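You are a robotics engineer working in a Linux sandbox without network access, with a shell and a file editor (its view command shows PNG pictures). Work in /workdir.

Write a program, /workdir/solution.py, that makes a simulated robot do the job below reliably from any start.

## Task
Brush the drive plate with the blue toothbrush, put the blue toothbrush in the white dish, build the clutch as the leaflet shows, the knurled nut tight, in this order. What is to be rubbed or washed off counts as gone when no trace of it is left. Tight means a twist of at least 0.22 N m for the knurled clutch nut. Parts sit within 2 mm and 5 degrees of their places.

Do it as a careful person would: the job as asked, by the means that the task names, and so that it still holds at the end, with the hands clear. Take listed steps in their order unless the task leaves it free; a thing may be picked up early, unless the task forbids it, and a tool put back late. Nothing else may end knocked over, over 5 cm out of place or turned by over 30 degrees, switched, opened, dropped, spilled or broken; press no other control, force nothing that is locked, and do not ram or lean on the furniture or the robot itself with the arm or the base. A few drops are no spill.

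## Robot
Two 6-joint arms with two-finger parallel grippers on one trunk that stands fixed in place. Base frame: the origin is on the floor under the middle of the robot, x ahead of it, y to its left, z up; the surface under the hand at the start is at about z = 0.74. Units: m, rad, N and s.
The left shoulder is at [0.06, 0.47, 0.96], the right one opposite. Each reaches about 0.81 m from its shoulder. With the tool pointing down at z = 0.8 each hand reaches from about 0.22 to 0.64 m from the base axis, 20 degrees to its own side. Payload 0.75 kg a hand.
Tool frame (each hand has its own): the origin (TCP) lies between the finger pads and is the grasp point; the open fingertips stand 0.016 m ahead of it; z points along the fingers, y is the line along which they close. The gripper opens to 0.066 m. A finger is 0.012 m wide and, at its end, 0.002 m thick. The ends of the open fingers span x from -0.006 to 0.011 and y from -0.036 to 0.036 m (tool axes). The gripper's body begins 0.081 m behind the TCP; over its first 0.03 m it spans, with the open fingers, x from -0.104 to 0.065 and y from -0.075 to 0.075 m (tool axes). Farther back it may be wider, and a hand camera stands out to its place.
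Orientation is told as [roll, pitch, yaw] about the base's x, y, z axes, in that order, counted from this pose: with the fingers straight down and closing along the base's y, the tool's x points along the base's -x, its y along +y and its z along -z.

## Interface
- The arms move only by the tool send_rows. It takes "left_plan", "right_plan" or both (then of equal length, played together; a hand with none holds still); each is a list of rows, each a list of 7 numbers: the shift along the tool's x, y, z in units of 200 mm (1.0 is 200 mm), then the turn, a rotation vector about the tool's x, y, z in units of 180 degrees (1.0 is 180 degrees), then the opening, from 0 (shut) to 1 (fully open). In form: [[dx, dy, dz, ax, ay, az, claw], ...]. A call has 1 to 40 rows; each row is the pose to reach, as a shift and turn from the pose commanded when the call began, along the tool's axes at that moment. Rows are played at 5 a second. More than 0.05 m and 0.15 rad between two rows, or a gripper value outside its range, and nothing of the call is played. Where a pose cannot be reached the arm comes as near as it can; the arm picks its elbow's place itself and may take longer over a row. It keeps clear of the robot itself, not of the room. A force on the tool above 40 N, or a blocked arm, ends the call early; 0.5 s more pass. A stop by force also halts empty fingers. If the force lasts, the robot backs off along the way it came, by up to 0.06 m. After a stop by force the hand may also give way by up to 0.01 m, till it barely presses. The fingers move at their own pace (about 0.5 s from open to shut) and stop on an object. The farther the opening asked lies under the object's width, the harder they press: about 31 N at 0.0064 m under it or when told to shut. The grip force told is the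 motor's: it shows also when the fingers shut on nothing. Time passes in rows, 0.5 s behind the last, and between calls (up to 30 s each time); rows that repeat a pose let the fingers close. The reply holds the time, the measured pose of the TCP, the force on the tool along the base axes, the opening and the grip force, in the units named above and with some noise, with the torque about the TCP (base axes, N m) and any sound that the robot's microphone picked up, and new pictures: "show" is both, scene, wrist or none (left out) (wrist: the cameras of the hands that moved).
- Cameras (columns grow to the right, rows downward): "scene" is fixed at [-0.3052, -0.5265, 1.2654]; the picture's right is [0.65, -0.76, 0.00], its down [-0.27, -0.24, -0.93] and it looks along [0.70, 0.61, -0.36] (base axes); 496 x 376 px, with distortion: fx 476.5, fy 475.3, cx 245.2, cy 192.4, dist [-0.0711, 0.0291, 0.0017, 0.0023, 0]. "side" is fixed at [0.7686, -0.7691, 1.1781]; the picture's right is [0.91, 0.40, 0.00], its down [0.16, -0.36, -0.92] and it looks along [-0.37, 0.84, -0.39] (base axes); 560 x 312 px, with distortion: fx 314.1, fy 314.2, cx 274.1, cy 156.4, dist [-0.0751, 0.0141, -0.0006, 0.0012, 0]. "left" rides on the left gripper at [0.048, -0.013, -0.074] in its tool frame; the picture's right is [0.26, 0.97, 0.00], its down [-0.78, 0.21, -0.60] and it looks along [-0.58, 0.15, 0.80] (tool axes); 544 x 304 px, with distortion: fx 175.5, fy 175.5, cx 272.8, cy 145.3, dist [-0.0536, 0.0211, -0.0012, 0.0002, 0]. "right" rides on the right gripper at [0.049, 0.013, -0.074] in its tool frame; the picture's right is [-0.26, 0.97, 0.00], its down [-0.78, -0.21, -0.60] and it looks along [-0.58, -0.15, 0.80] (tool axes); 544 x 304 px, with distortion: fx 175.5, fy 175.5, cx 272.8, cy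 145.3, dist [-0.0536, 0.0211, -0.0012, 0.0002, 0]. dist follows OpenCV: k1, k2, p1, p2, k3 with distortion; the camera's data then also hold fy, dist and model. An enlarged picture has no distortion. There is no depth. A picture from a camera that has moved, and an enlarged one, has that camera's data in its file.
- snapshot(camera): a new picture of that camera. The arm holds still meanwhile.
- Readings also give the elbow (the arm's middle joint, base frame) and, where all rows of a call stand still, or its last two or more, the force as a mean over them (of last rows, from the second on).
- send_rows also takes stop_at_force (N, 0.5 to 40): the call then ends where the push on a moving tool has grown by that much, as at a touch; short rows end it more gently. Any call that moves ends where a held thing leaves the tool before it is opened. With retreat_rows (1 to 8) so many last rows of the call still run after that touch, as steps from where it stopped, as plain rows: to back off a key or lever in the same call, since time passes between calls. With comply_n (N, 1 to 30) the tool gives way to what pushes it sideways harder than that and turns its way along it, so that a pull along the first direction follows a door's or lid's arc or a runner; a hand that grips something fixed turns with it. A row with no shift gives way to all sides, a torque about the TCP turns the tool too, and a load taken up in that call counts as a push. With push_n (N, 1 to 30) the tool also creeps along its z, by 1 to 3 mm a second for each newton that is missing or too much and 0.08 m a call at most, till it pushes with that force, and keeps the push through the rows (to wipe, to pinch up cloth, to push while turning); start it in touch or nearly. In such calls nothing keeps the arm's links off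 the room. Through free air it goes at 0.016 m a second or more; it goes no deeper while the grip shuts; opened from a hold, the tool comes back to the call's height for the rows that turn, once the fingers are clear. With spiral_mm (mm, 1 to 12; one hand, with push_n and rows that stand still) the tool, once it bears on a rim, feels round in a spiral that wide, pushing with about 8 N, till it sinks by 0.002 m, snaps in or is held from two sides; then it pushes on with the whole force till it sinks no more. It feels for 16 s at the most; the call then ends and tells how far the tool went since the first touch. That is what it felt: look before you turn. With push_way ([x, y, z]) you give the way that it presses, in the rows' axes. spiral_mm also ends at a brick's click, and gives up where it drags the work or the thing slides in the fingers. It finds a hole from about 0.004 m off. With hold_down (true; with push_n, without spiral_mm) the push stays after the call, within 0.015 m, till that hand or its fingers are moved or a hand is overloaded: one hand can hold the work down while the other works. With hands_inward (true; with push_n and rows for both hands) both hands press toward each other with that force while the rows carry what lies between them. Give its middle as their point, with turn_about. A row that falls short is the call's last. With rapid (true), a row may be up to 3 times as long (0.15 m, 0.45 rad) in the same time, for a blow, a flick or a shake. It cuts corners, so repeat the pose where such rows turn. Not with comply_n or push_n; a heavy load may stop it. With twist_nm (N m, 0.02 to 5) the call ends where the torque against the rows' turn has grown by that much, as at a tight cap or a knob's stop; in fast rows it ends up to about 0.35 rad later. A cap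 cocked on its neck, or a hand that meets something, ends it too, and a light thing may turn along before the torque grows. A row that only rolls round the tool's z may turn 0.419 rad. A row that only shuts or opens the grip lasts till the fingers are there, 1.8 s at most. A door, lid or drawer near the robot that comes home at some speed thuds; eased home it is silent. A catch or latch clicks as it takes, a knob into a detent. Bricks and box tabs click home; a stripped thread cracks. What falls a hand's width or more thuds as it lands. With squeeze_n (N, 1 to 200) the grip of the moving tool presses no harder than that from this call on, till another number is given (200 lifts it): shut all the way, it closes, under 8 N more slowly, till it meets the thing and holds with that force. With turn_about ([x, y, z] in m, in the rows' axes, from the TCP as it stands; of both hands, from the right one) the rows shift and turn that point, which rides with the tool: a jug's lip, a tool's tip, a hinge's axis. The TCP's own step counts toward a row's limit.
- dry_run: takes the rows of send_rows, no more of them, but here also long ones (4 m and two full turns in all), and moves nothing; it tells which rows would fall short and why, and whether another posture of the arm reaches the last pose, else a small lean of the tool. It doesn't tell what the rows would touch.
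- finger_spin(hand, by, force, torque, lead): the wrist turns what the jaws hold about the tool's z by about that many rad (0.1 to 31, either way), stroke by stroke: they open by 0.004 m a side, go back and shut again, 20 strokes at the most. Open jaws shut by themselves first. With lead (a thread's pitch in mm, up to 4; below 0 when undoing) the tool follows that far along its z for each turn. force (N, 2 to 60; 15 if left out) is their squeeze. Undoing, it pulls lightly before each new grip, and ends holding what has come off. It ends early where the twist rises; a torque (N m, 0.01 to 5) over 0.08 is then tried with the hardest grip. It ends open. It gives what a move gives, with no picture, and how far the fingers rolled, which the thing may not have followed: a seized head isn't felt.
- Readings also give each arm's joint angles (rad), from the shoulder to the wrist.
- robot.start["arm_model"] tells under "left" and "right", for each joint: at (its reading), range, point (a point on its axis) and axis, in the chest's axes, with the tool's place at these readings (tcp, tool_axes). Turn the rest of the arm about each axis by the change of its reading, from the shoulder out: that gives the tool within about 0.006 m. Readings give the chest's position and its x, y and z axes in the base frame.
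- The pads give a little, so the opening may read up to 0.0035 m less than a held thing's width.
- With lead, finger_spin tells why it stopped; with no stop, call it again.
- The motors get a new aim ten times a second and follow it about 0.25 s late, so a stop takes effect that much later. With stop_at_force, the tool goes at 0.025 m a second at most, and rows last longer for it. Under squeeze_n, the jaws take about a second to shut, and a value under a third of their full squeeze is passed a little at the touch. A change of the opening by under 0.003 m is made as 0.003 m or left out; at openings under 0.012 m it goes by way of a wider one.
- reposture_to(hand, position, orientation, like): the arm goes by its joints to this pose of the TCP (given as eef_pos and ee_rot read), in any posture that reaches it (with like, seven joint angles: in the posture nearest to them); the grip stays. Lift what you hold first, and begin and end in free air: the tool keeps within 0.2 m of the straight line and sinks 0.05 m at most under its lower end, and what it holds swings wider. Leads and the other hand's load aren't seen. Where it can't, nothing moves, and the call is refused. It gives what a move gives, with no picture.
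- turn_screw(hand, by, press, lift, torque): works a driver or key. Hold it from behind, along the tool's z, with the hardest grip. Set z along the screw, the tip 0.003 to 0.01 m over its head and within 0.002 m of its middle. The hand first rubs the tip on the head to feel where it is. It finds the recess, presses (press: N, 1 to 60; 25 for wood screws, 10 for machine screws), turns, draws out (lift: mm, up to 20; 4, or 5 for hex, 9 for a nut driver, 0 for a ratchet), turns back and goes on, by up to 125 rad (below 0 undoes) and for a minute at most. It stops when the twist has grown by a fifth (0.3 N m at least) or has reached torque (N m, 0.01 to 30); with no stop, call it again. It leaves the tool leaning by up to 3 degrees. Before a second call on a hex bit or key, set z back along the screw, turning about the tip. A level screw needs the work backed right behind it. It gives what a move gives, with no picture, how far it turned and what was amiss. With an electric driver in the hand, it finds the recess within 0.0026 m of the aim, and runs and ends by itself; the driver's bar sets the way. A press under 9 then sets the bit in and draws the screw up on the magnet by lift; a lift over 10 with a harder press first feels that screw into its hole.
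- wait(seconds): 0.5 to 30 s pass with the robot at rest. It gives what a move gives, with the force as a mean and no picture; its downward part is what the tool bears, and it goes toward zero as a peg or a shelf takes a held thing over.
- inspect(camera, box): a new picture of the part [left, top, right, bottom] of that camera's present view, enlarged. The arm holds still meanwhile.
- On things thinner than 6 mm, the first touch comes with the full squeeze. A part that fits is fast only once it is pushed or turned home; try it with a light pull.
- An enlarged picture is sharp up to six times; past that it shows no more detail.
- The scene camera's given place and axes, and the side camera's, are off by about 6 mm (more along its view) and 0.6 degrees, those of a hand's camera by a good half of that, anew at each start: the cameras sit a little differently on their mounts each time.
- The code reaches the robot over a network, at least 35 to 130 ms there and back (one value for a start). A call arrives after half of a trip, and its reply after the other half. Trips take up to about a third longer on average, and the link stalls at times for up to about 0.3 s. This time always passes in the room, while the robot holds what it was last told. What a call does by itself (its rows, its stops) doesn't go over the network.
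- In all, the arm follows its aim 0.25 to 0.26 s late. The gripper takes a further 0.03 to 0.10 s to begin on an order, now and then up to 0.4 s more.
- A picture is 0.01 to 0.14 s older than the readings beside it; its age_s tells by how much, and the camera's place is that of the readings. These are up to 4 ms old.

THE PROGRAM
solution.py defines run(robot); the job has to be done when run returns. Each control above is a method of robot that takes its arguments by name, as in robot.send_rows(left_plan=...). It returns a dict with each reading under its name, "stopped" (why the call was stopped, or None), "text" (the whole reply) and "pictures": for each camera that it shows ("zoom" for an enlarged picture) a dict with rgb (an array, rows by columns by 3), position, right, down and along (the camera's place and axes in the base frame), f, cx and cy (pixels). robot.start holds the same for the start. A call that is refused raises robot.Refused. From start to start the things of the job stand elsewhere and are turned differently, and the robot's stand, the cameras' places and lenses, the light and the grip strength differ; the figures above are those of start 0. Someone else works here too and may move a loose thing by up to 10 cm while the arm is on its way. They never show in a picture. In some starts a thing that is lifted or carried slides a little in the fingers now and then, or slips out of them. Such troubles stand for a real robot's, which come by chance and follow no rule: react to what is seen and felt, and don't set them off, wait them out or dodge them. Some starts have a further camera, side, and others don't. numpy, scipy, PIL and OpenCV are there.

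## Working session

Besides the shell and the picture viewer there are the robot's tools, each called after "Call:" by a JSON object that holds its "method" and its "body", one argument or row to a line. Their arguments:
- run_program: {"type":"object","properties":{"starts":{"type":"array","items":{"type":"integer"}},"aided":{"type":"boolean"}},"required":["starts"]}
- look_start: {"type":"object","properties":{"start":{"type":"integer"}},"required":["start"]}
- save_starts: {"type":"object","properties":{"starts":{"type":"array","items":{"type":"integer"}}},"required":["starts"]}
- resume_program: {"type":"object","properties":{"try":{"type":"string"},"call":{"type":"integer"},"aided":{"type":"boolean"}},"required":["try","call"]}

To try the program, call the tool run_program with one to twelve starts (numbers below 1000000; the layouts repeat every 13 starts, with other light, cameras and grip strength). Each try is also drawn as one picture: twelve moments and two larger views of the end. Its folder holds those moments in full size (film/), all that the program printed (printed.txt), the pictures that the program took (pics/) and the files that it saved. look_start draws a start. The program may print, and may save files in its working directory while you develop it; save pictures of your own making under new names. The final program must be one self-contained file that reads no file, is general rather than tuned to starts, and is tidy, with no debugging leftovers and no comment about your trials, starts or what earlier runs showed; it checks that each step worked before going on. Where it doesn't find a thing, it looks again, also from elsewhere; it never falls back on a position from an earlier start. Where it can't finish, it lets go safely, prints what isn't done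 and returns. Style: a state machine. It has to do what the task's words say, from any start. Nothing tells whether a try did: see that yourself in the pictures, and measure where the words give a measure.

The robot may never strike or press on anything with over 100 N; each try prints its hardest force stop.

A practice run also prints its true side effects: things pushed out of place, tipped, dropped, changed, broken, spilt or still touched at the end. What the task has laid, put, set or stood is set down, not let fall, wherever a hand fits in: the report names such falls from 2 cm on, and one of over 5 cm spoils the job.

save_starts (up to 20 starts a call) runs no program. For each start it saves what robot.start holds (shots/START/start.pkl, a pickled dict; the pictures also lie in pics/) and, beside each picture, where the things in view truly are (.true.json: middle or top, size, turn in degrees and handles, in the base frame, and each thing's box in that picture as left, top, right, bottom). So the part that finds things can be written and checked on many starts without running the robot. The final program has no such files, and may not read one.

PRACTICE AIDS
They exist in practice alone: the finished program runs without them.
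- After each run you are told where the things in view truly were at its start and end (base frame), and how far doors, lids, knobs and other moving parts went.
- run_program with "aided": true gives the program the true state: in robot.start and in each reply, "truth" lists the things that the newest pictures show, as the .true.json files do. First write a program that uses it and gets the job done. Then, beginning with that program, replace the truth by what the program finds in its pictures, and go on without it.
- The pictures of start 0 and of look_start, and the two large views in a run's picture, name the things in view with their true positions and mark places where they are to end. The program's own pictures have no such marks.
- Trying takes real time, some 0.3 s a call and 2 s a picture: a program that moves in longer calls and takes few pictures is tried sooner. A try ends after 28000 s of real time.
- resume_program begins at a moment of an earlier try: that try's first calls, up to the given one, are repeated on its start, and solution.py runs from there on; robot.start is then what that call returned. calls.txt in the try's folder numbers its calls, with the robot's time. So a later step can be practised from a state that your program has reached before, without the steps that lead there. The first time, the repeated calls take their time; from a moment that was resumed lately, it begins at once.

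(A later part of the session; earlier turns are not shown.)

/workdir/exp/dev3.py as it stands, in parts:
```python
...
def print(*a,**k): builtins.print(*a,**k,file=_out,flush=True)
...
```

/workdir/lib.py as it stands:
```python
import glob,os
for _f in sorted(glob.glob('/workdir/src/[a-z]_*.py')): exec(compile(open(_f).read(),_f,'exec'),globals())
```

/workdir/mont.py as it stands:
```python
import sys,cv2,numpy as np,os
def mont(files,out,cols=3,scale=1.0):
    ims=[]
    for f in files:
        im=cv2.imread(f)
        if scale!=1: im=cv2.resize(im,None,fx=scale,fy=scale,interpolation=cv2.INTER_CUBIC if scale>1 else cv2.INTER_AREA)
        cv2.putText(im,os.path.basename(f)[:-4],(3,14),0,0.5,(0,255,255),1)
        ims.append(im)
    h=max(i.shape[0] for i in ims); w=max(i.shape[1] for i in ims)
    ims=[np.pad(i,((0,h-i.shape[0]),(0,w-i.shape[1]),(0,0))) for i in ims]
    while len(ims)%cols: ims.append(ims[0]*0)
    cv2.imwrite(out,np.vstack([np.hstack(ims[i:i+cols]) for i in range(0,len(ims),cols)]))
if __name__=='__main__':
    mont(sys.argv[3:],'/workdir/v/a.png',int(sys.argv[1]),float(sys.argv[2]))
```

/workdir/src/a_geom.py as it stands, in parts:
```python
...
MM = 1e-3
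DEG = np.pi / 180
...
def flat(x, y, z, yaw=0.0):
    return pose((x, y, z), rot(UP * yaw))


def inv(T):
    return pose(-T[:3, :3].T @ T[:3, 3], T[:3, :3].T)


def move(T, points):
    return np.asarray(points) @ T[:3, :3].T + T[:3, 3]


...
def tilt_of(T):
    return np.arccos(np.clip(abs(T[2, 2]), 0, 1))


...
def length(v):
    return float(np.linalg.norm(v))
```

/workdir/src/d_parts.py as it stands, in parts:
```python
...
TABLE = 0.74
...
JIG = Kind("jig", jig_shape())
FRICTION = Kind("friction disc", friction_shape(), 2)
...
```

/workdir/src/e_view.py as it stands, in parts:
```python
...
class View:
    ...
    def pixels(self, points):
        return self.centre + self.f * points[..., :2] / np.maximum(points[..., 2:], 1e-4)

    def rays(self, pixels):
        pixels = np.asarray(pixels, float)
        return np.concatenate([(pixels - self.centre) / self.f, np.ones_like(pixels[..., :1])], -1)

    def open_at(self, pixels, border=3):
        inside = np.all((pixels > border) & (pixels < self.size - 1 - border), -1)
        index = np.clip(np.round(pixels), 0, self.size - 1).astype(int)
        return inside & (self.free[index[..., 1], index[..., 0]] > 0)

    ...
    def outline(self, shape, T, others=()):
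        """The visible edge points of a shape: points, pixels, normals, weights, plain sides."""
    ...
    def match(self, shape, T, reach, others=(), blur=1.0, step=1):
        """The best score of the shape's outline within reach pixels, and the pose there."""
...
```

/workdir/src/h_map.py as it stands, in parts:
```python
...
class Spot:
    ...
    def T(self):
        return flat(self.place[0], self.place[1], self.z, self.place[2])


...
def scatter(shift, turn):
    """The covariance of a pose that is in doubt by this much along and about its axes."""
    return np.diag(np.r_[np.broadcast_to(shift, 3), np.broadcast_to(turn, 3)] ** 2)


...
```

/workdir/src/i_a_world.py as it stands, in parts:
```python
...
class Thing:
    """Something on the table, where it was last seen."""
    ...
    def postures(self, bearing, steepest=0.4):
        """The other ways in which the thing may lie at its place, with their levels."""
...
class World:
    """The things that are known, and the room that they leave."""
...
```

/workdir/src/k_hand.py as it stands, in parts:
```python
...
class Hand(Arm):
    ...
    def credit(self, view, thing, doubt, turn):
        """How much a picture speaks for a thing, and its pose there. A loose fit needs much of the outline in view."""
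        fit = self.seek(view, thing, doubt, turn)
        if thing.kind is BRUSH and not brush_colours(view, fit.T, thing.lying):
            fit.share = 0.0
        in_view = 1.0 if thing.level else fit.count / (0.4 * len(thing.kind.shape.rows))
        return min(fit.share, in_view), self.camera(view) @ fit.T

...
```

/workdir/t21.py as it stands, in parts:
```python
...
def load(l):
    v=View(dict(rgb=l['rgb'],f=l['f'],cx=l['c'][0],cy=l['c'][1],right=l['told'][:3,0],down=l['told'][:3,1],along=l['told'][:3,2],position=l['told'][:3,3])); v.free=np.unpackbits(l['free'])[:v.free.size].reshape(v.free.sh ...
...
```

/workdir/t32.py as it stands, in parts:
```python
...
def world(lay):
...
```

```bash
cd /workdir && grep -l 'slipped' runs/0[3-4]*/out.txt | while read f; do echo "$f: $(grep -E 'DROP|slipped' $f | cut -c1-70 | tr '\n' ';')"; done; cat src/f_hand.py src/g_arm.py
```

```text
runs/031_start43/out.txt: Trouble: the friction disc slipped out of the hand.;Trouble: the steel disc slipped out of the hand.;
runs/032_start53/out.txt: Trouble: the friction disc slipped out of the hand.;
runs/032_start64/out.txt: Trouble: the friction disc slipped out of the hand.;
runs/033_start54/out.txt:   DROP spring stroke [329. 181.  10.] w0.0;Trouble: the spring slipped out of the hand.;  DROP friction disc stroke [469. 169.  64.] w0.0;Trouble: the friction disc slipped out of the hand.;  DROP friction disc stroke [468. 167.  70.] w0.0;Trouble: the friction disc slipped out of the hand.;  DROP steel disc travel [465. 171. 110.] w0.0;Trouble: the steel disc slipped out of the hand.;  DROP drive plate stroke [465. 166. 112.] w0.0;Trouble: the drive plate slipped out of the hand.;  DROP spring stroke [435. 148.  68.] w0.0;Trouble: the spring slipped out of the hand.;
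runs/033_start56/out.txt:   DROP friction disc stroke [473. 168.  63.] w0.0;Trouble: the friction disc slipped out of the hand.;  DROP friction disc stroke [474. 168.  63.] w0.0;Trouble: the friction disc slipped out of the hand.;  DROP steel disc travel [469. 155. 123.] w0.0;Trouble: the steel disc slipped out of the hand.;  DROP drive plate travel [474. 165. 122.] w0.0;Trouble: the drive plate slipped out of the hand.;
runs/033_start59/out.txt:   DROP friction disc stroke [514. 123.  62.] w0.0;Trouble: the friction disc slipped out of the hand.;  DROP steel disc travel [490. -35.  49.] w0.0;Trouble: the steel disc slipped out of the hand.;  DROP friction disc stroke [515. 124.  65.] w0.0;Trouble: the friction disc slipped out of the hand.;  DROP drive plate travel [514. 118. 123.] w0.0;Trouble: the drive plate slipped out of the hand.;
runs/033_start62/out.txt:   DROP friction disc stroke [473. 122.  71.] w0.0;Trouble: the friction disc slipped out of the hand.;  DROP steel disc travel [474. 120. 133.] w0.0;Trouble: the steel disc slipped out of the hand.;
runs/034_start77/out.txt: Trouble: the friction disc slipped out of the hand.;
runs/036_start78/out.txt: Trouble: the spring cover slipped out of the hand.;
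runs/038_start67/out.txt: Trouble: the toothbrush slipped out of the hand.;
runs/038_start70/out.txt: Trouble: the toothbrush slipped out of the hand.;
runs/038_start78/out.txt: Trouble: the toothbrush slipped out of the hand.;Trouble: the toothbrush slipped out of the hand.;
runs/038_start89/out.txt: Trouble: the toothbrush slipped out of the hand.;
runs/039_start78/out.txt: Trouble: the toothbrush slipped out of the hand.;
runs/042_start101/out.txt:   DROP friction disc travel [471. 122. 111.] w0.0;Trouble: the friction disc slipped out of the hand.;  DROP drive plate travel [473. 116. 123.] w0.0;Trouble: the drive plate slipped out of the hand.;  DROP spring stroke [456. 154.  66.] w0.0;Trouble: the spring slipped out of the hand.;
runs/042_start91/out.txt:   DROP friction disc stroke [520. 221.  70.] w0.0;Trouble: the friction disc slipped out of the hand.;  DROP drive plate travel [482. 146. 128.] w0.0;Trouble: the drive plate slipped out of the hand.;  DROP spring stroke [551. 194.  71.] w0.0;Trouble: the spring slipped out of the hand.;  DROP spring travel [533. 217. 132.] w0.0;Trouble: the spring slipped out of the hand.;
runs/042_start93/out.txt:   DROP steel disc stroke [468. 168.  68.] w0.0;Trouble: the steel disc slipped out of the hand.;  DROP drive plate stroke [470. 167. 109.] w0.0;Trouble: the drive plate slipped out of the hand.;  DROP spring stroke [438. 146.  62.] w10.1;Trouble: the spring slipped out of the hand.;  DROP spring stroke [487. 204.  64.] w10.3;Trouble: the spring slipped out of the hand.;  DROP spring stroke [487. 205.  61.] w0.0;Trouble: the spring slipped out of the hand.;
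runs/042_start98/out.txt: Trouble: the friction disc slipped out of the hand.;

# ----------------------------------------------------------------------------- the hand

OPENING = 66 * MM
TIP = np.array([3.2, 0.0, 16.0]) * MM       # middle of the fingertips' ends, in the tool frame


def finger_corners(width, side):
    """Corners of a finger's front part: four at the tip, then four farther back."""
    corners = np.array([[-1.8, -0.1, 16], [8.2, -0.1, 16], [8.2, 1.57, 16], [-1.8, 1.57, 16],
                        [-14.8, 3.5, -21.5], [15.7, 3.5, -21.5], [15.7, 18.7, -21.5],
                        [-14.8, 18.7, -21.5]]) * MM
    return (corners + [0, width / 2, 0]) * [1, side, 1]


@cache
def finger_points(width, back=75 * MM):
    """Points all over both fingers, as far as that from their ends."""
    corners = np.array([finger_corners(width, side) for side in (1, -1)]).reshape(2, 2, 4, 3)
    edges = np.roll(corners, -1, 2) - corners
    rings = np.concatenate([corners, corners + edges / 2] + [(corners + edges * t)[:, :, ::2] for t in (0.25, 0.75)], 2)
    tip, taper = rings[:, 0].reshape(-1, 3), (rings[:, 1] - rings[:, 0]).reshape(-1, 3) / (37.5 * MM)
    levels = np.r_[0:61:4, 75] * MM
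    return np.vstack([tip + taper * np.minimum(z, [60 * MM, 60 * MM, z]) for z in levels[levels <= back]])


def body_points():
    """Points on the gripper's body. It is a cross: the fingers' rail, and a camera to either side of it."""
    rail = product(((-33, -97), (-22, -75), (0, -75), (22, -75), (33, -97)), np.linspace(-75, 75, 15))
    cameras = product([(x, -81) for x in range(-104, -30, 10)]
                      + [(-104, -111), (35, -78), (45, -74), (55, -71), (63, -75), (66, -83), (66, -111)],
                      np.linspace(-25, 25, 6))
    return np.array([(x, y, z) for (x, z), y in [*rail, *cameras]]) * MM


BODY = body_points()
WRIST = polar(50 * MM, spokes(8), np.arange(-0.26, -0.1, 0.03)[:, None]).reshape(-1, 3)


def leaning(heading, tilt):
    """The tool's axes when the fingers point down and, by the tilt, toward the heading."""
    return rot(UP * heading) @ rot([0, -tilt, 0]) @ FINGERS_DOWN


def finger_shape(width, mount):
    """The outline of both fingers as their camera sees it."""
    shape = Shape(2 * np.pi)
    for side in (1, -1):
        corners = finger_corners(width, side)
        seen = move(inv(mount), corners)
        hull = cv2.convexHull((seen[:, :2] / seen[:, 2:]).astype(np.float32), returnPoints=False)
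        for a, b in zip(hull.ravel(), np.roll(hull.ravel(), -1)):
            if min(a, b) < 4:
                shape.line(corners[a] / MM, corners[b] / MM, 8 if max(a, b) < 4 else 24, plain=0)
    return shape


def mask(view, points):
    """Strike the hull of some points out of a picture."""
    pixels = view.pixels(points[points[:, 2] > 4 * MM])
    if len(pixels):
        cv2.fillConvexPoly(view.free, cv2.convexHull(np.round(pixels).astype(np.int32)), 0)


def mask_fingers(view, width, mount, margin=1.0 * MM):
    """Strike the fingers out of a picture from their camera."""
    for side in (1, -1):
        corners = finger_corners(width, side)
        back = corners[4:] + 0.9 * (corners[4:] - corners[:4]) + [0, side * 8 * MM, 0]
        mask(view, move(inv(mount), np.r_[corners, back]))
    size = 2 * int(margin * view.f / 0.1 + 1.5) + 1
    view.free = cv2.erode(view.free, cv2.getStructuringElement(cv2.MORPH_ELLIPSE, (size, size)))


# ----------------------------------------------------------------------------- the arms

class Arm:
    """One arm: its readings, the errors found in them, and its moves.

    Poses are true ones. `errors` holds the joints' offsets (6), the base's shift and
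    tilt (5) and the camera's place on its mount (6).
    """

    ERROR_SPREAD = np.r_[np.array([1.2, 1, 1, 4, 1.5, 4]) * DEG, np.array([3, 3, 4]) * MM,
                         np.full(2, 0.3 * DEG), np.array([4, 4, 7]) * MM, np.full(3, 0.4 * DEG)]
    PLAY = np.array([0.07, 0.85, 0.3, 0.1, 0.15, 0.1]) * DEG      # lag of each joint by friction
    SAG = np.array([0, -0.7, 0.1, 0, -0.2, 0]) * DEG              # and by the arm's weight
    RUN_UP = np.array([0.35, 0.3, 0.4, 0.5, 0.5, 0.5]) * DEG
    GIVE = 0.32 * DEG           # of the shoulder, for each newton in the hand
    STRETCH = 0.594             # the farthest that the wrist goes from the shoulder
    REACH = 0.745               # and the farthest that a slanting hand takes things from
    TOUCH = 4.0                 # friction alone reads as less upward force than this

    def __init__(self, robot, name):
        self.robot, self.name = robot, name
        start = robot.start
        self.chain = Chain(start["arm_model"][name], np.array(start["chest position"]).round(2))
        self.lens = start["pictures"][name]
        self.read(start)
        self.told_mount = inv(self.told) @ View(self.lens).told
        self.errors = np.zeros(len(self.ERROR_SPREAD))
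        self.claw = min(1.0, self.width / OPENING + 0.01)
        self.lag = np.c_[self.SAG, self.PLAY]           # per joint: steady part, part by direction
        self.lag_doubt = np.array([np.diag([0.5 * DEG, 0.25 * p]) ** 2 for p in self.PLAY])
        self.side = np.zeros(6)                         # which way each joint last went
        self.aim, self.goal = self.told, self.q

    def read(self, reply):
        axes = Rotation.from_euler("xyz", reply[self.name + "_ee_rot"]).as_matrix() @ FINGERS_DOWN
        self.told = pose(reply[self.name + "_eef_pos"], axes)
        self.q = self.chain.inverse(self.told)
        self.width = reply[self.name + "_width"]
        self.force = np.array(reply[self.name + "_wrist_force"])
        self.torque = np.array(reply[self.name + "_torque"])
        self.reply = reply

    def says(self, words):
        return words in self.reply["text"]

    # -- the calibrated model

    @property
    def base(self):
        foot = self.chain.shoulder
        return pose(foot) @ nudge(np.r_[self.errors[6:11], 0]) @ pose(-foot)

    @property
    def mount(self):
        return self.told_mount @ nudge(self.errors[11:])

    def tool_at(self, q):
        return self.base @ self.chain.forward(q + self.errors[:6])[0]

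    @property
    def tool(self):
        return self.tool_at(self.q)

    def joints_for(self, T):
        return self.chain.inverse(inv(self.base) @ T) - self.errors[:6]

    def camera_at(self, q):
        """The camera's pose, and its twist about the origin per joint angle and per error."""
        T, points, axes = self.chain.forward(q + self.errors[:6])
        camera = self.base @ T @ self.mount
        by_joint = np.c_[np.cross(points, axes), axes].T
        by_base = carry(pose(self.chain.shoulder))[:, :5]
        return camera, by_joint, np.c_[by_joint, by_base, carry(camera)]

    def strain(self, T, twist=1.7):
        """How awkward a pose is for the arm; infinite if it is out of reach or twists the forearm too far."""
        told = inv(self.base) @ T
        stretch = self.chain.stretch(told)
        if not 0.17 < stretch < self.STRETCH:
            return np.inf
        q = self.chain.inverse(told) - self.errors[:6]
        low, high = self.chain.limits.T
        if np.any((q < low + 0.05) | (q > high - 0.05)) or q[4] < 0.3 or abs(q[3]) > twist:
            return np.inf
        return (max(0, (stretch - 0.56) / 0.034) ** 2 + max(0, (0.8 - q[4]) / 0.4) ** 2
                + 0.5 * q[3] ** 2 + 0.1 * q[5] ** 2)

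    # -- moves

    def send(self, route, learn=None, **options):
        """Play joint angles as rows, each led by the lag that its joints will have."""
        aims, last, pace = [], self.aim, 3 if options.get("rapid") else 1
        for q in route:
            self.side = np.clip(self.side + (q - self.goal) / (0.06 * DEG), -1, 1)
            self.goal = q
            aim = self.chain.forward(q + self.lag[:, 0] + self.lag[:, 1] * self.side)[0]
            step = step_of(inv(last) @ aim)
            count = 1 + int(max(length(step[:3]) / 0.048, length(step[3:]) / 0.145) / pace)
            aims += [last @ nudge(step * (k + 1) / count) for k in range(count)]
            last = aim
        rows = []
        for aim in aims:
            step = step_of(inv(self.aim) @ aim)
            rows.append([*(step[:3] / 0.2).tolist(), *(step[3:] / np.pi).tolist(), self.claw])
            if len(rows) == 40 or length(step[3:]) > 2.5 or aim is aims[-1]:
                self.read(self.robot.send_rows(**{self.name + "_plan": rows}, **options))
                self.aim, rows = aim, []
                if self.reply["stopped"] or self.says("commanded pose is now") or self.says("out of reach"):
                    self.resume()
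                    return False
        if learn is not None and self.force[2] < self.TOUCH:
            self.learn(learn)
        return True

    def resume(self):
        """Take up from the readings after the robot has moved the arm by itself."""
        self.side, self.goal, self.aim = np.zeros(6), self.q, self.told
        self.lag_doubt[:, 0, 0] += (0.3 * self.PLAY) ** 2

    def learn(self, travel):
        """Correct the joints' lags by how far they came to rest from their goal."""
        for j, miss in enumerate(self.goal - self.q):
            doubt, h = self.lag_doubt[j], np.array([1.0, self.side[j]])
            doubt[0, 0] += (0.1 * DEG) ** 2 * (0.5 + 10 * travel)
            gain = doubt @ h / (h @ doubt @ h + (0.13 * DEG) ** 2)
            self.lag[j] += gain * np.clip(miss, -2 * DEG, 2 * DEG)
            doubt -= np.outer(gain, h @ doubt)
        play = np.clip(self.lag[:, 1], self.PLAY - 0.1 * DEG, 1.5 * self.PLAY)
        self.lag = np.c_[self.lag[:, 0] + (self.lag[:, 1] - play) * self.side, play]

    def burden(self, weight):
        """Allow for the shoulder's sag under a weight that is taken up or, below 0, put off."""
        self.lag[1, 0] -= weight * self.GIVE
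        self.lag_doubt[1, 0, 0] += (0.5 * weight * self.GIVE) ** 2

    def line(self, T, step, start=None):
        """Joint angles along a straight line of the tool."""
        start = self.tool_at(self.goal) if start is None else start
        shift, turn = T[:3, 3] - start[:3, 3], rotvec(T @ inv(start))
        count = int(np.ceil(max(length(shift) / step, length(turn) / 0.13, 1)))
        return [self.joints_for(pose(start[:3, 3] + shift * t, rot(turn * t) @ start[:3, :3]))
                for t in np.arange(1, count + 1) / count]

    def sweep(self, q):
        """Joint angles along a straight line of the joints."""
        change = q - self.goal
        count = int(np.ceil(max(np.abs(change) @ [0.65, 0.65, 0.4, 0.2, 0.2, 0] / 0.035,
                                length(change) / 0.12, 1)))
        return list(self.goal + np.outer(np.arange(1, count + 1) / count, change))

    def slide(self, T, step, **options):
        route = self.line(T, step)
        return self.send(route + route[-1:], **options)

    def stroke(self, T, height, free=False):
        """Come down on a pose from above. The joints stick, so each takes a run-up and arrives
        from a known side. A stroke that touches nothing teaches how far they lag."""
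        heights = np.r_[np.linspace(height, 2.5 * MM, 1 + int(height / (4 * MM))), 1 * MM, 0, 0]
        down = [self.joints_for(shifted(T, UP * z)) for z in heights]
        start = down[0] - np.where(down[-1] >= down[0], 1, -1) * self.RUN_UP
        route = self.line(shifted(T, UP * height), 8 * MM)[:-1] + [start, start] + down
        return self.send(route, learn=0.1 if free else None)

    def miss(self, T, point=TIP):
        """By what a point of the hand is off from where it would be at this pose."""
        return move(self.tool, point) - move(T, point)

    def poise(self, T, point=TIP, within=0.7 * MM):
        """Repeat strokes in free air until they end close to the pose."""
        for _ in range(4):
            if not self.stroke(T, 9 * MM, free=True):
                return False
            if length(self.miss(T, point)) < within:
                break
        return True

    def ease(self):
        """Take the strain off the shoulder, which would else creep on or keep pressing."""
        self.side[1] *= 0.4
        self.goal = np.r_[self.goal[0], self.q[1], self.goal[2:]]

    def raised(self, T, lift):
        """The pose that much higher, drawn in as far as the arm's reach demands."""
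        inward = unit(np.r_[(self.chain.shoulder - T[:3, 3])[:2], 0])
        for pull in np.arange(0, 0.2, 0.003):
            high = shifted(T, UP * lift + inward * pull)
            if self.chain.stretch(inv(self.base) @ high) < self.STRETCH + 3 * MM:
                break
        return high

    def grip(self, width, rows=4, **options):
        self.claw = float(np.clip(width / OPENING, 0, 1))
        return self.send([self.goal] * rows, **options)

    def bearing(self, point):
        """The direction from the shoulder to a point."""
        return np.arctan2(*(point - self.chain.shoulder)[1::-1])

    # -- pictures

    def look(self, points=None, margin=0.1, zoom=6.0):
        """A picture from the hand's camera, enlarged round points given in the camera's frame."""
        size = np.array(self.lens["rgb"].shape[1::-1], float)
        low, span = np.zeros(2), size
        if points is not None:
            xy = points[:, :2] / np.maximum(points[:, 2:], 0.02)
            square = np.minimum(np.sum(xy ** 2, 1, keepdims=True), 3)
            xy *= 1 + self.lens["dist"][0] * square + self.lens["dist"][1] * square ** 2
            pixels = np.clip(xy * self.lens["f"] + [self.lens["cx"], self.lens["cy"]], 0, size)
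            span = size * np.clip(np.max(np.ptp(pixels, axis=0) / size) * (1 + margin), 1 / zoom, 1)
            low = np.clip((pixels.min(0) + pixels.max(0) - span) / 2, 0, size - span)
        box = [int(v) for v in np.round(np.r_[low, low + span])]
        view = View(self.robot.inspect(camera=self.name, box=box)["pictures"]["zoom"])
        view.q = self.chain.inverse(view.told @ inv(self.told_mount))
        return view
```

```bash
cd /workdir && sed -n 20,34p runs/042_start98/out.txt | cut -c1-200; cat > t44.py <<'E'
import pickle,glob,numpy as np
for f in sorted(glob.glob('runs/0[34]*/log.pkl')):
    try: D=pickle.load(open(f,'rb'))['log']
    except Exception as e: print(f,e); continue
    out={}
    for i,l in enumerate(D):
        if l['tag'].startswith('hold') or not l.get('truth'): continue
        t=l['truth']; t=t if isinstance(t,list) else t['things']
        for x in t:
            if x['name'] in('friction disc','steel disc','spring cover') and x.get('tilt',0)>7 and (l['tag']=='survey' or x['name'] in l['tag']):
                k=(x['name'][:8],*[round(c*200)*5 for c in x.get('centre',x.get('top'))],x['tilt']); out.setdefault(k,[]).append(i)
    for k,v in out.items(): print(f[5:-8],k,v[:12],len(v))
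E
python3 t44.py; cat t32.py | head -40; cat mock.py | head -150
```

```text
== survey t=211 cpu 10 
  stock True jig(516,123) drive (353,-46) leafle(711,72) dish(441,-304) toothb(439,-196) disc r(580,264) fricti(580,264) disc r(547,502) fricti(547,502) disc r(553,-97) steel (553,-97) spring(429,322)
== clear_jig t=211 cpu 15 
== take_part t=211 cpu 15 friction disc
  33 sight friction disc 0.98 261 [-1.   0.2 -0.3 -0.6 -0.1 -2.3]  T(583,262,16) d[-4  3 -1] y-92/-2 t0
  34 sight disc rest 0.67 66 [ 1.4  0.3  0.1 -0.   0.1 -0.1]  
  cost 0.3  grip left t10 h  23 s0.543 w24 
  35 sight friction disc 0.95 191 [ 0.3  0.3 -0.1  0.   0.3  0.2]  T(583,262,16) d[-3  3  0] y-92/-2 t0
  take [-0.2  1.4  0.2] [-0.8  0.4  1.4] w35.0
  closed [ 0.5  0.9 -0.1] [-1.8  2.2  1.4] w23.4
  36 hold friction disc 0.99 164 [ 0.6 -0.6 -0.1  0.1 -0.   0.3] w23.4 wide 0.99 T(581,263,47) d[-3  3  0] y-91/-2 t1
== fit_part t=241 cpu 16 friction disc
  place t10 h  -4 s0.536
   TEXT stopped in row 9 (left hand): the held thing left the tool; the commanded pose is now the measured one
Trouble: the friction disc slipped out of the hand.
runs/030_start15/log.pkl list indices must be integers or slices, not str
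runs/030_start28/log.pkl list indices must be integers or slices, not str
031_start43 ('friction', 545, 490, 755, 12) [71, 72, 73, 74, 75, 76, 77, 78, 79, 80, 81, 82] 117
031_start43 ('steel di', 550, 55, 750, 11) [111, 112] 2
032_start53 ('friction', 615, 65, 795, 9) [71, 72, 73] 3
032_start64 ('friction', 505, 220, 795, 11) [79, 80, 81, 82, 83, 84, 85, 86, 87, 88, 89, 90] 23
032_start64 ('friction', 515, 220, 800, 11) [107, 108, 109, 110, 111, 112, 113, 114, 115, 116, 117, 118] 84
032_start64 ('friction', 500, 225, 795, 11) [107, 108, 109, 110, 111, 112, 113, 114, 115, 116, 117, 118] 84
033_start54 ('friction', 465, 165, 795, 8) [42, 43] 2
033_start56 ('friction', 465, 170, 795, 8) [55, 56] 2
033_start56 ('friction', 465, 175, 795, 9) [60, 61] 2
034_start73 ('friction', 515, 110, 795, 9) [86, 87, 88, 89, 90] 5
034_start73 ('friction', 505, 105, 795, 12) [91, 92] 2
034_start73 ('friction', 515, 115, 795, 9) [96, 97, 98, 99, 100] 5
042_start101 ('friction', 460, 120, 795, 9) [37] 1
042_start98 ('friction', 430, 140, 765, 28) [37, 38, 39, 40, 41, 42, 43, 44, 45, 46, 47, 48] 78
# flip feasibility on all layouts
from lib import *
import mock,time,sys,pickle
np.set_printoptions(precision=2,suppress=True)
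NAMES={FRICTION:'friction disc',STEEL:'steel disc',PLATE:'drive plate',COVER:'spring cover',NUT:'knurled clutch nut',SPRING:'clutch spring',BRUSH:'blue toothbrush',BRUSH_REST:'brush rest',DISH:'brush dish'}
def world(lay):
    m=mock.Mock(lay); w=World(); w.things=[Thing(JIG,flat(*mock.JIGS[lay],TABLE))]
    for k,n in NAMES.items():
        for t in m.truth:
            if t['name']==n:
                c=t.get('centre',t.get('top')); z=TABLE+REST*(k in DISCS); w.things.append(Thing(k,flat(c[0],c[1],z,t['yaw']*DEG+(np.pi/2 if k is DISH else 0)),z))
                if k in DISCS: w.things.append(Thing(DISC_REST,flat(c[0],c[1],TABLE,t['yaw']*DEG)))
    w.ground=np.vstack([t.points[:,:2] for t in w.things]); w.things.append(Thing(LEAFLET,flat(mock.JIGS[lay][0]+.19,mock.JIGS[lay][1],TABLE)@pose(axes=rot([0,.436,0]))))
    return m,w
if __name__=='__main__':
  for lay in map(int,sys.argv[1:]):
    m,w=world(lay); h=Hand(m,'right',w); P=Planner(w); b=w.one(BRUSH); T0=b.T; o=[]
    for d in ((0,.06),(0,-.06),(.06,.05),(-.06,.05),(.06,-.05),(-.06,-.05)):
        b.T=shifted(T0,np.r_[d,0])@ON_BACK
        if w.clearance(move(b.T,np.linspace(BRUSH_TAIL,BRUSH_TOE,18))*[1,1,0]+UP*(TABLE+.004),[b],floor=False)<.007: o.append('x'); continue
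        g,_,c=P.best(h,b,lambda g:(0,None)); o.append('-' if g is None else 't%.0f/%.1f'%(tilt_of(b.T@g.T)/DEG,c))
    a=[]; t=time.time()
    for g in grips_for(b)[::2]:
        c,p,e=P.somersault(h,b,g.T); a.append('--' if p is None else '%.1f(%.0f)'%(c,yaw_of(e)/DEG))
    print(lay,*o,'|',*a,'%.0fs'%(time.time()-t),flush=True)
"""kinematic stand-in (blank pictures, faked detection): python3 mock.py layout"""
import sys,pickle,json,os,copy,numpy as np,cv2
from scipy.spatial.transform import Rotation as Ro
FD=np.diag([-1.,1,-1])
JIGS={0:(.52,.22),1:(.62,.07),2:(.47,.17),3:(.57,.12),4:(.47,.17),5:(.52,.22),6:(.47,.12),7:(.52,.12),8:(.52,.12),9:(.52,.12),10:(.47,.12),11:(.52,.17),12:(.52,.22)}
HIDDEN={3:[(.709,.148),(.648,.402),(.598,.463)]}
class Refused(Exception): pass
def frames():
    f=sys._getframe()
    while f: yield f; f=f.f_back
class Mock:
    Refused=Refused
    def __init__(s,lay):
        s.start=pickle.load(open(f'/workdir/shots/{lay}/start.pkl','rb')); th={}
        for c in s.start['pictures']:
            for t in json.load(open(f'/workdir/shots/{lay}/pics/000_{c}.true.json'))['things']: th[(t['name'],str(t.get('centre')))]=t
        s.truth=list(th.values()); s.r={k:v for k,v in s.start.items() if k!='pictures'}; s.T={}; s.M={}; s.calls=0; s.pics=0
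        for h in('left','right'):
            T=np.eye(4); T[:3,3]=s.r[h+'_eef_pos']; T[:3,:3]=Ro.from_euler('xyz',s.r[h+'_ee_rot']).as_matrix()@FD; s.T[h]=T
            p=s.start['pictures'][h]; C=np.eye(4); C[:3,3]=p['position']; C[:3,:3]=np.c_[p['right'],p['down'],p['along']]; s.M[h]=np.linalg.inv(T)@C
    def reply(s,**k):
        for h,T in s.T.items(): s.r[h+'_eef_pos']=T[:3,3].copy(); s.r[h+'_ee_rot']=Ro.from_matrix(T[:3,:3]@FD).as_euler('xyz')
        s.calls+=1; s.r['time']+=.15; s.r['text']=''; s.r['stopped']=None; return dict(s.r,**k)
    def send_rows(s,left_plan=None,right_plan=None,**o):
        for h,plan in(('left',left_plan),('right',right_plan)):
            if plan is None: continue
            assert 1<=len(plan)<=40; last=np.eye(4)
            for row in plan:
                D=np.eye(4); D[:3,3]=np.array(row[:3])*.2; D[:3,:3]=Ro.from_rotvec(np.array(row[3:6])*np.pi).as_matrix(); d=np.linalg.inv(last)@D; last=D
                rv=Ro.from_matrix(d[:3,:3]).as_rotvec(); a=np.linalg.norm(rv); t=np.linalg.norm(d[:3,3]); k=3 if o.get('rapid') else 1
                if t>.05*k or not 0<=row[6]<=1 or (a>.15*k and not(a<.419 and np.linalg.norm(rv[:2])<1e-3 and t<1e-3)): raise Refused('row %.3f %s'%(t,rv))
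            s.T[h]=s.T[h]@last; s.r[h+'_width']=row[6]*.066 if row[6]>0 else s.closed(h); n=len(plan)
        s.r['time']+=.2*n+.5; r=s.reply()
        for f in frames():
            if f.f_code.co_name=='rub' and 'lag' in f.f_locals and f.f_locals['height']<0 and 'sides' in f.f_locals and f.f_locals['rubbed']<.55:
                a=-.007/.6; R=Ro.from_rotvec([0,0,a]).as_matrix(); c=np.array([.06,-.47,0]); r['right_eef_pos']=c+R@(r['right_eef_pos']-c); r['right_ee_rot']=Ro.from_matrix(R@s.T['right'][:3,:3]@FD).as_euler('xyz')
            if f.f_code.co_name=='tighten' and 'twist_nm' in o and f.f_locals['self'].turned>37: r['text']='the torque grew; commanded pose is now'
        return r
    def closed(s,h):
        for f in frames():
            if f.f_code.co_name=='take' and 'grip' in f.f_locals: s.__dict__[h]=f.f_locals['grip'].width
        return s.__dict__[h]
    def wait(s,seconds): s.r['time']+=seconds; return s.reply()
    def pic(s,cam,box=None):
        p=dict(s.start['pictures'][cam]); s.pics+=1
        if cam in s.T:
            C=s.T[cam]@s.M[cam]; p.update(position=C[:3,3],right=C[:3,0],down=C[:3,1],along=C[:3,2],rgb=np.full_like(p['rgb'],90))
        if box is not None:
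            z=p['rgb'].shape[1]/(box[2]-box[0]); p.update(f=p['f']*z,cx=(p['cx']-box[0])*z,cy=(p['cy']-box[1])*z)
        return p
    def snapshot(s,camera): return s.reply(pictures={camera:s.pic(camera)})
    def inspect(s,camera,box): return s.reply(pictures={'zoom':s.pic(camera,box)})
def fakes(G,m,lay):
    globals().update({k:v for k,v in G.items() if k not in('print','run','__name__')})
    def fake(view,shape,T,spread,others=()):
        f=Fit(T,.9,1000,np.eye(6)*1e6); f.score=.5; return f
    class FakeChart:
        def __init__(s,*a): pass
        def things(s,kind,world):
            out=[]
            if kind is JIG: out=[Thing(JIG,flat(*JIGS[lay],TABLE))]
            if kind is LEAFLET: out=[Thing(LEAFLET,flat(JIGS[lay][0]+.19,JIGS[lay][1],TABLE)@pose(axes=rot([0,.436,0])))]
            for t in m.truth:
                if t['name']==NAMES.get(kind):
                    c=t.get('centre',t.get('top')); z=TABLE+REST*(kind in DISCS); th=Thing(kind,flat(c[0],c[1],z,t['yaw']*DEG+(np.pi/2 if kind is DISH else 0)),z); out.append(th)
                    if kind in DISCS: th.rest=Thing(DISC_REST,flat(c[0],c[1],TABLE,t['yaw']*DEG))
            if kind is SPRING: out+=[Thing(SPRING,flat(*p,TABLE)) for p in HIDDEN.get(lay,[]) if all(length(t.T[:2,3]-p)>.02 for t in out)]
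            if kind is SPRING: out+=[Thing(SPRING,flat(.3+.05*k,.6,TABLE)) for k in range(7-len(out))]
            return [t for t in out if world.vacancy(kind,t.T[:2,3])>0]
    G['locate']=fake; G['other_disc']=lambda *a:False; G['brush_colours']=lambda *a:True; G['Chart']=FakeChart; G['browning']=lambda v,T:np.zeros(16); G['refine']=lambda shape,T,*a,**k:fake(0,0,T,0); G['BaseHand'].learn_mount=lambda s,l:True; G['Hand'].keep=lambda *a,**k:None
    init=Arm.__init__
    def still(s,*a): init(s,*a); s.lag*=0
    Arm.__init__=still; Arm.learn=lambda s,t:None; Arm.burden=lambda s,w:None
if __name__=='__main__':
    lay=int(sys.argv[1]); src=open('/workdir/solution.py').read(); d=f'/tmp/mock/{lay}'; os.makedirs(d,exist_ok=True); os.chdir(d); G={}; exec(compile(src,'/workdir/solution.py','exec'),G)
    m=Mock(lay); fakes(G,m,lay); G['run'](m); print(lay,'time %.0f'%m.r['time'],'calls',m.calls,'pics',m.pics,open('out.txt').read().strip().split('\n')[-1])
```

```bash
cd /workdir && cat src/h_map.py | sed -n 1,111p; cat > t45.py <<'E'
# hunt on logged survey pictures
from t32 import *
from t21 import load
class H(Hand):
    def __init__(s,l,jig): s.world=World(); s.world.things=[Thing(JIG,flat(*jig,TABLE))]; s.held=None; s.l=l; s.calibration=s; s.errors=np.zeros(17)
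    def doubt(s,*a): return scatter(1*MM,.3*DEG)
    def camera(s,v): return s.l['cam']
    def view(s,*a): return True
    def picture(s,*a): return load(s.l)
    def bearing(s,p): return 0
def tr(l,name):
    t=l['truth']; t=t if isinstance(t,list) else t['things']; return [x for x in t if x['name']==name]
def centre(l,v):
    r=l['cam'][:3,:3]@v.rays(v.size/2); return l['cam'][:3,3]+r*(TABLE-l['cam'][2,3])/r[2]
if __name__=='__main__':
    D=pickle.load(open('runs/042_start98/log.pkl','rb'))['log']
    for i in range(40,56):
        l=D[i]; v=load(l); h=H(l,(.516,.123)); kind=FRICTION; cam=l['cam']; p=np.array([.429,.145,.767]); t=time.time()
        px=v.pixels(move(inv(cam),p))
        if not v.open_at(px): continue
        place=np.array([.508,.128,0])
        ms=[v.match(kind.shape,inv(cam)@T,110,blur=2.0,step=2) for height in np.arange(4,80,14)*MM for T,_ in Thing(kind,flat(*place[:2],TABLE+height)).postures(0.,.8)]
        ms.sort(key=lambda m:-m[0]); d=[length(v.pixels(T[:3,3])-px) for _,T in ms]; k=next((k for k in range(len(d)) if d[k]<8),None)
        print(i,px.round(),'top %.2f'%ms[0][0],((cam@ms[0][1])[:3,3]*1e3).round(),'first true',k,k is not None and '%.2f'%ms[k][0],'%.1fs'%(time.time()-t))
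E
python3 t45.py; python3 mont.py 3 0.8 runs/042_start98/d04[0-4]*.jpg runs/042_start98/d045*.jpg
```

```text
# ----------------------------------------------------------------------------- self-calibration

class Spot:
    """Where a part lies flat and at rest: x, y and yaw are found, z is known."""

    def __init__(self, T, z):
        self.place, self.z = np.array([T[0, 3], T[1, 3], yaw_of(T)]), z

    @property
    def T(self):
        return flat(self.place[0], self.place[1], self.z, self.place[2])


class Calibration:
    """Finds an arm's errors and the parts' places together, from all that its camera has seen."""

    JOINT_NOISE = np.array([0.03, 0.03, 0.04, 0.1, 0.1, 0.1]) * DEG

    def __init__(self, arm):
        self.arm, self.spots, self.sightings = arm, [], []
        self.count = len(arm.errors)
        self.weight, self.mean = np.diag(arm.ERROR_SPREAD ** -2), np.zeros(self.count)
        self.solve()

    def columns(self, spot):
        return self.count + 3 * self.spots.index(spot) + np.arange(3)

    def add_mount(self, fit):
        """Take in a fit of the fingers, which gives the tool's pose in the camera."""
        back = carry(inv(fit.T))
        information = loosened(back.T @ fit.information @ back, scatter(0.1 * MM, 0.1 * DEG))
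        weight = self.weight[11:, 11:]
        measured = step_of(inv(self.arm.told_mount) @ inv(fit.T))
        self.mean[11:] = np.linalg.solve(weight + information, weight @ self.mean[11:] + information @ measured)
        weight += information
        self.solve()

    def noise(self, by_joint, camera, T):
        """The scatter of a part's pose, in its own frame, that no calibration takes away."""
        by_joint = carry(inv(T)) @ by_joint * self.JOINT_NOISE
        depth = np.r_[(inv(T) @ camera)[:3, 3] * 0.003, 0, 0, 0]
        return by_joint @ by_joint.T + np.outer(depth, depth) + scatter(0.15 * MM, 0.1 * DEG)

    def doubt(self, view, T, spot=None):
        """The covariance, in its own frame, of a part's pose as foretold for a picture."""
        camera, by_joint, by_error = self.arm.camera_at(view.q)
        jacobian, columns = -carry(inv(T)) @ by_error, np.arange(self.count)
        if spot in self.spots:
            jacobian, columns = np.c_[jacobian, self.by_place(T)], np.r_[columns, self.columns(spot)]
        return (jacobian @ self.covariance[np.ix_(columns, columns)] @ jacobian.T
                + self.noise(by_joint, camera, T))

    @staticmethod
    def by_place(T):
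        jacobian = np.zeros((6, 3))
        jacobian[:3, :2], jacobian[5, 2] = T[:2, :3].T, 1.0
        return jacobian

    def add(self, view, spot, fit):
        if spot not in self.spots:
            self.spots.append(spot)
        camera, by_joint, _ = self.arm.camera_at(view.q)
        self.sightings.append((view.q, spot, fit.T, loosened(fit.information, self.noise(by_joint, camera, spot.T))))
        self.solve()

    def swing(self, angle):
        """Turn all about the arm's first joint, which an arm cannot tell from its own pictures."""
        foot = self.arm.chain.shoulder
        turn = pose(foot, rot(UP * angle)) @ pose(-foot)
        for errors in (self.arm.errors, self.mean):
            errors[0] += angle * np.sign(self.arm.chain.axes[0, 2])
        for spot in self.spots:
            spot.place = Spot(turn @ spot.T, spot.z).place
        self.solve()
        return turn

    def solve(self):
        arm, own = self.arm, np.arange(self.count)
        size = self.count + 3 * len(self.spots)
        for _ in range(5):
            normal, pull = np.eye(size) * 25.0, np.zeros(size)
            normal[np.ix_(own, own)] += self.weight
            pull[own] += self.weight @ (self.mean - arm.errors)
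            for q, spot, seen, information in self.sightings:
                camera, _, by_error = arm.camera_at(q)
                T = spot.T
                miss = step_of(inv(camera @ seen) @ T)
                jacobian = np.c_[-carry(inv(T)) @ by_error, self.by_place(T)]
                weighted = jacobian.T @ information / np.sqrt(1 + miss @ information @ miss / 16)
                columns = np.r_[own, self.columns(spot)]
                normal[np.ix_(columns, columns)] += weighted @ jacobian
                pull[columns] -= weighted @ miss
            self.covariance = np.linalg.inv(normal)
            step = self.covariance @ pull
            arm.errors += step[own]
            for spot in self.spots:
                spot.place += step[self.columns(spot)]
            if np.abs(step).max() < 3e-4:
                break


def scatter(shift, turn):
    """The covariance of a pose that is in doubt by this much along and about its axes."""
    return np.diag(np.r_[np.broadcast_to(shift, 3), np.broadcast_to(turn, 3)] ** 2)


def loosened(information, noise):
    """The information that is left when noise with this covariance is added."""
    return information @ np.linalg.inv(np.eye(6) + noise @ information)
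40 [255.  22.] top 0.27 [514. 126. 789.] first true None False 0.6s
43 [242. 183.] top 0.36 [435. 129. 762.] first true 12 0.22 0.5s
44 [421.  56.] top 0.24 [514. 123. 787.] first true 57 0.17 0.5s
45 [255. 173.] top 0.50 [513. 162. 811.] first true None False 0.2s
46 [244. 174.] top 0.48 [514. 163. 809.] first true 73 0.20 0.3s
51 [102.  47.] top 0.33 [473. 134. 791.] first true None False 0.4s
54 [471. 121.] top 0.25 [507. 115. 808.] first true None False 0.4s
```

View /workdir/v/a.png

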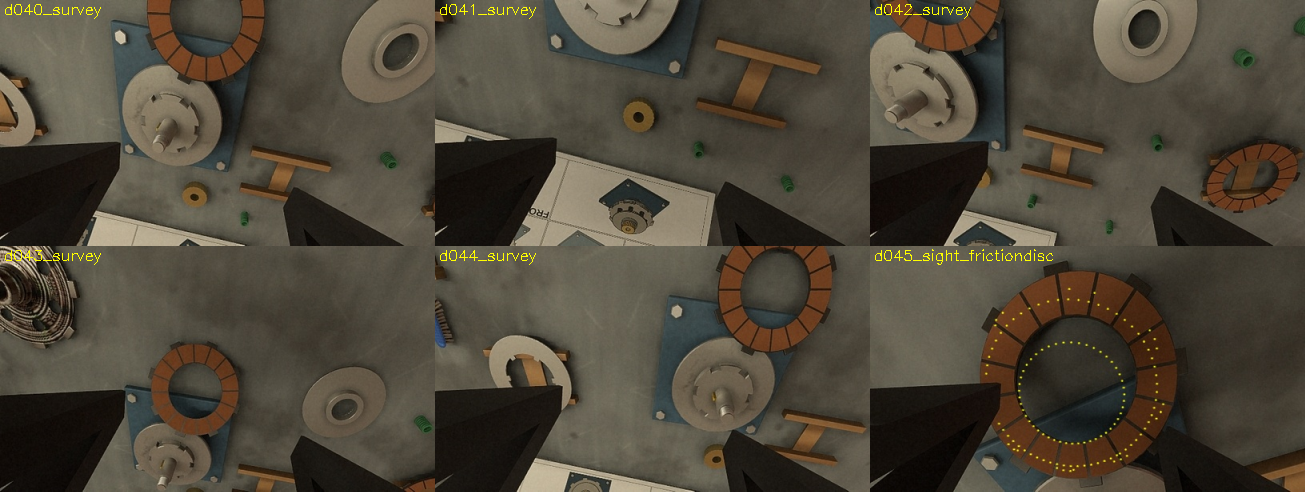

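```bash
cd /workdir && cat > t46.py <<'E'
from t45 import *
def draw(v,items,name):
    im=v.rgb[:,:,::-1].copy()
    for sh,T,col in items:
        _,px,_,w,_=v.outline(sh,T)
        for u in px[w>0][::2]: cv2.circle(im,tuple(np.round(u*16).astype(int)),10,col,-1,cv2.LINE_AA,4)
    cv2.imwrite(name,im)
if __name__=='__main__':
  D=pickle.load(open('runs/042_start98/log.pkl','rb'))['log']
  for i in (40,43,44,45,46,51):
    l=D[i]; v=load(l); h=H(l,(.516,.123)); kind=FRICTION; cam=l['cam']; t=time.time()
    place=centre(l,v)
    ms=[v.match(kind.shape,inv(cam)@T,150,blur=2.0,step=2) for height in np.arange(4,80,14)*MM for T,_ in Thing(kind,flat(*place[:2],TABLE+height)).postures(0.,.8)]
    ms.sort(key=lambda m:-m[0]); print(i,'%.1fs'%(time.time()-t))
    for s,T in ms[:5]:
        c,W=h.credit(v,Thing(kind,cam@T,None),8*MM,np.pi); print('   %.2f'%s,((cam@T)[:3,3]*1e3).round(),'%.0f'%(tilt_of(cam@T)/DEG),'-> %.2f'%c,(W[:3,3]*1e3).round(),'%.0f'%(tilt_of(W)/DEG))
    draw(v,[(kind.shape,ms[0][1],(0,255,255))],f'v/h{i}.jpg')
E
python3 t46.py; python3 mont.py 3 0.8 v/h4[03456].jpg v/h51.jpg
```

```text
40 0.9s
   0.24 [506. 128. 808.] 6 -> 0.00 [511. 127. 794.] 2
   0.23 [511. 128. 797.] 8 -> 0.00 [511. 127. 793.] 2
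   0.23 [507. 129. 809.] 9 -> 0.00 [508. 128. 804.] 10
   0.22 [518. 127. 786.] 8 -> 0.00 [511. 127. 793.] 2
   0.21 [504. 128. 808.] 6 -> 0.00 [511. 127. 794.] 2
43 0.9s
   0.33 [432. 145. 757.] 39 -> 0.97 [428. 146. 765.] 31
   0.33 [432. 145. 757.] 17 -> 1.00 [429. 146. 765.] 27
   0.32 [432. 145. 757.] 15 -> 1.00 [429. 146. 765.] 26
   0.32 [432. 145. 757.] 29 -> 0.99 [429. 146. 765.] 30
   0.32 [432. 145. 757.] 40 -> 0.96 [428. 146. 765.] 32
44 0.9s
   0.24 [524. -67. 806.] 9 -> 0.00 [524. -80. 803.] 12
   0.22 [504. 120. 811.] 4 -> 0.00 [512. 121. 794.] 4
   0.22 [510. 121. 800.] 3 -> 0.00 [512. 121. 793.] 3
   0.21 [529. -72. 795.] 8 -> 0.00 [537. -75. 790.] 6
   0.21 [519. -61. 816.] 10 -> 0.00 [526. -56. 817.] 10
45 0.6s
   0.21 [432. 144. 759.] 13 -> 1.00 [429. 145. 765.] 28
   0.20 [426. 148. 771.] 32 -> 1.00 [429. 145. 765.] 28
   0.20 [433. 145. 759.] 25 -> 0.53 [431. 146. 764.] 25
   0.20 [430. 144. 759.] 23 -> 1.00 [429. 145. 765.] 28
   0.19 [432. 144. 759.] 36 -> 1.00 [429. 146. 765.] 28
46 0.6s
   0.24 [432. 144. 760.] 14 -> 0.99 [429. 146. 765.] 28
   0.23 [431. 144. 759.] 24 -> 0.99 [429. 146. 765.] 28
   0.22 [432. 145. 759.] 26 -> 0.49 [430. 147. 763.] 24
   0.21 [432. 144. 760.] 22 -> 1.00 [429. 146. 765.] 28
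   0.20 [433. 143. 760.] 10 -> 1.00 [429. 146. 765.] 28
51 0.8s
   0.23 [416. 315. 787.] 37 -> 0.00 [407. 319. 783.] 44
   0.22 [417. 318. 788.] 21 -> 0.00 [408. 320. 782.] 24
   0.19 [418. 319. 775.] 12 -> 0.00 [408. 321. 782.] 21
   0.19 [417. 318. 788.] 12 -> 0.00 [415. 308. 789.] 7
   0.18 [418. 318. 775.] 31 -> 0.00 [410. 317. 774.] 37
```

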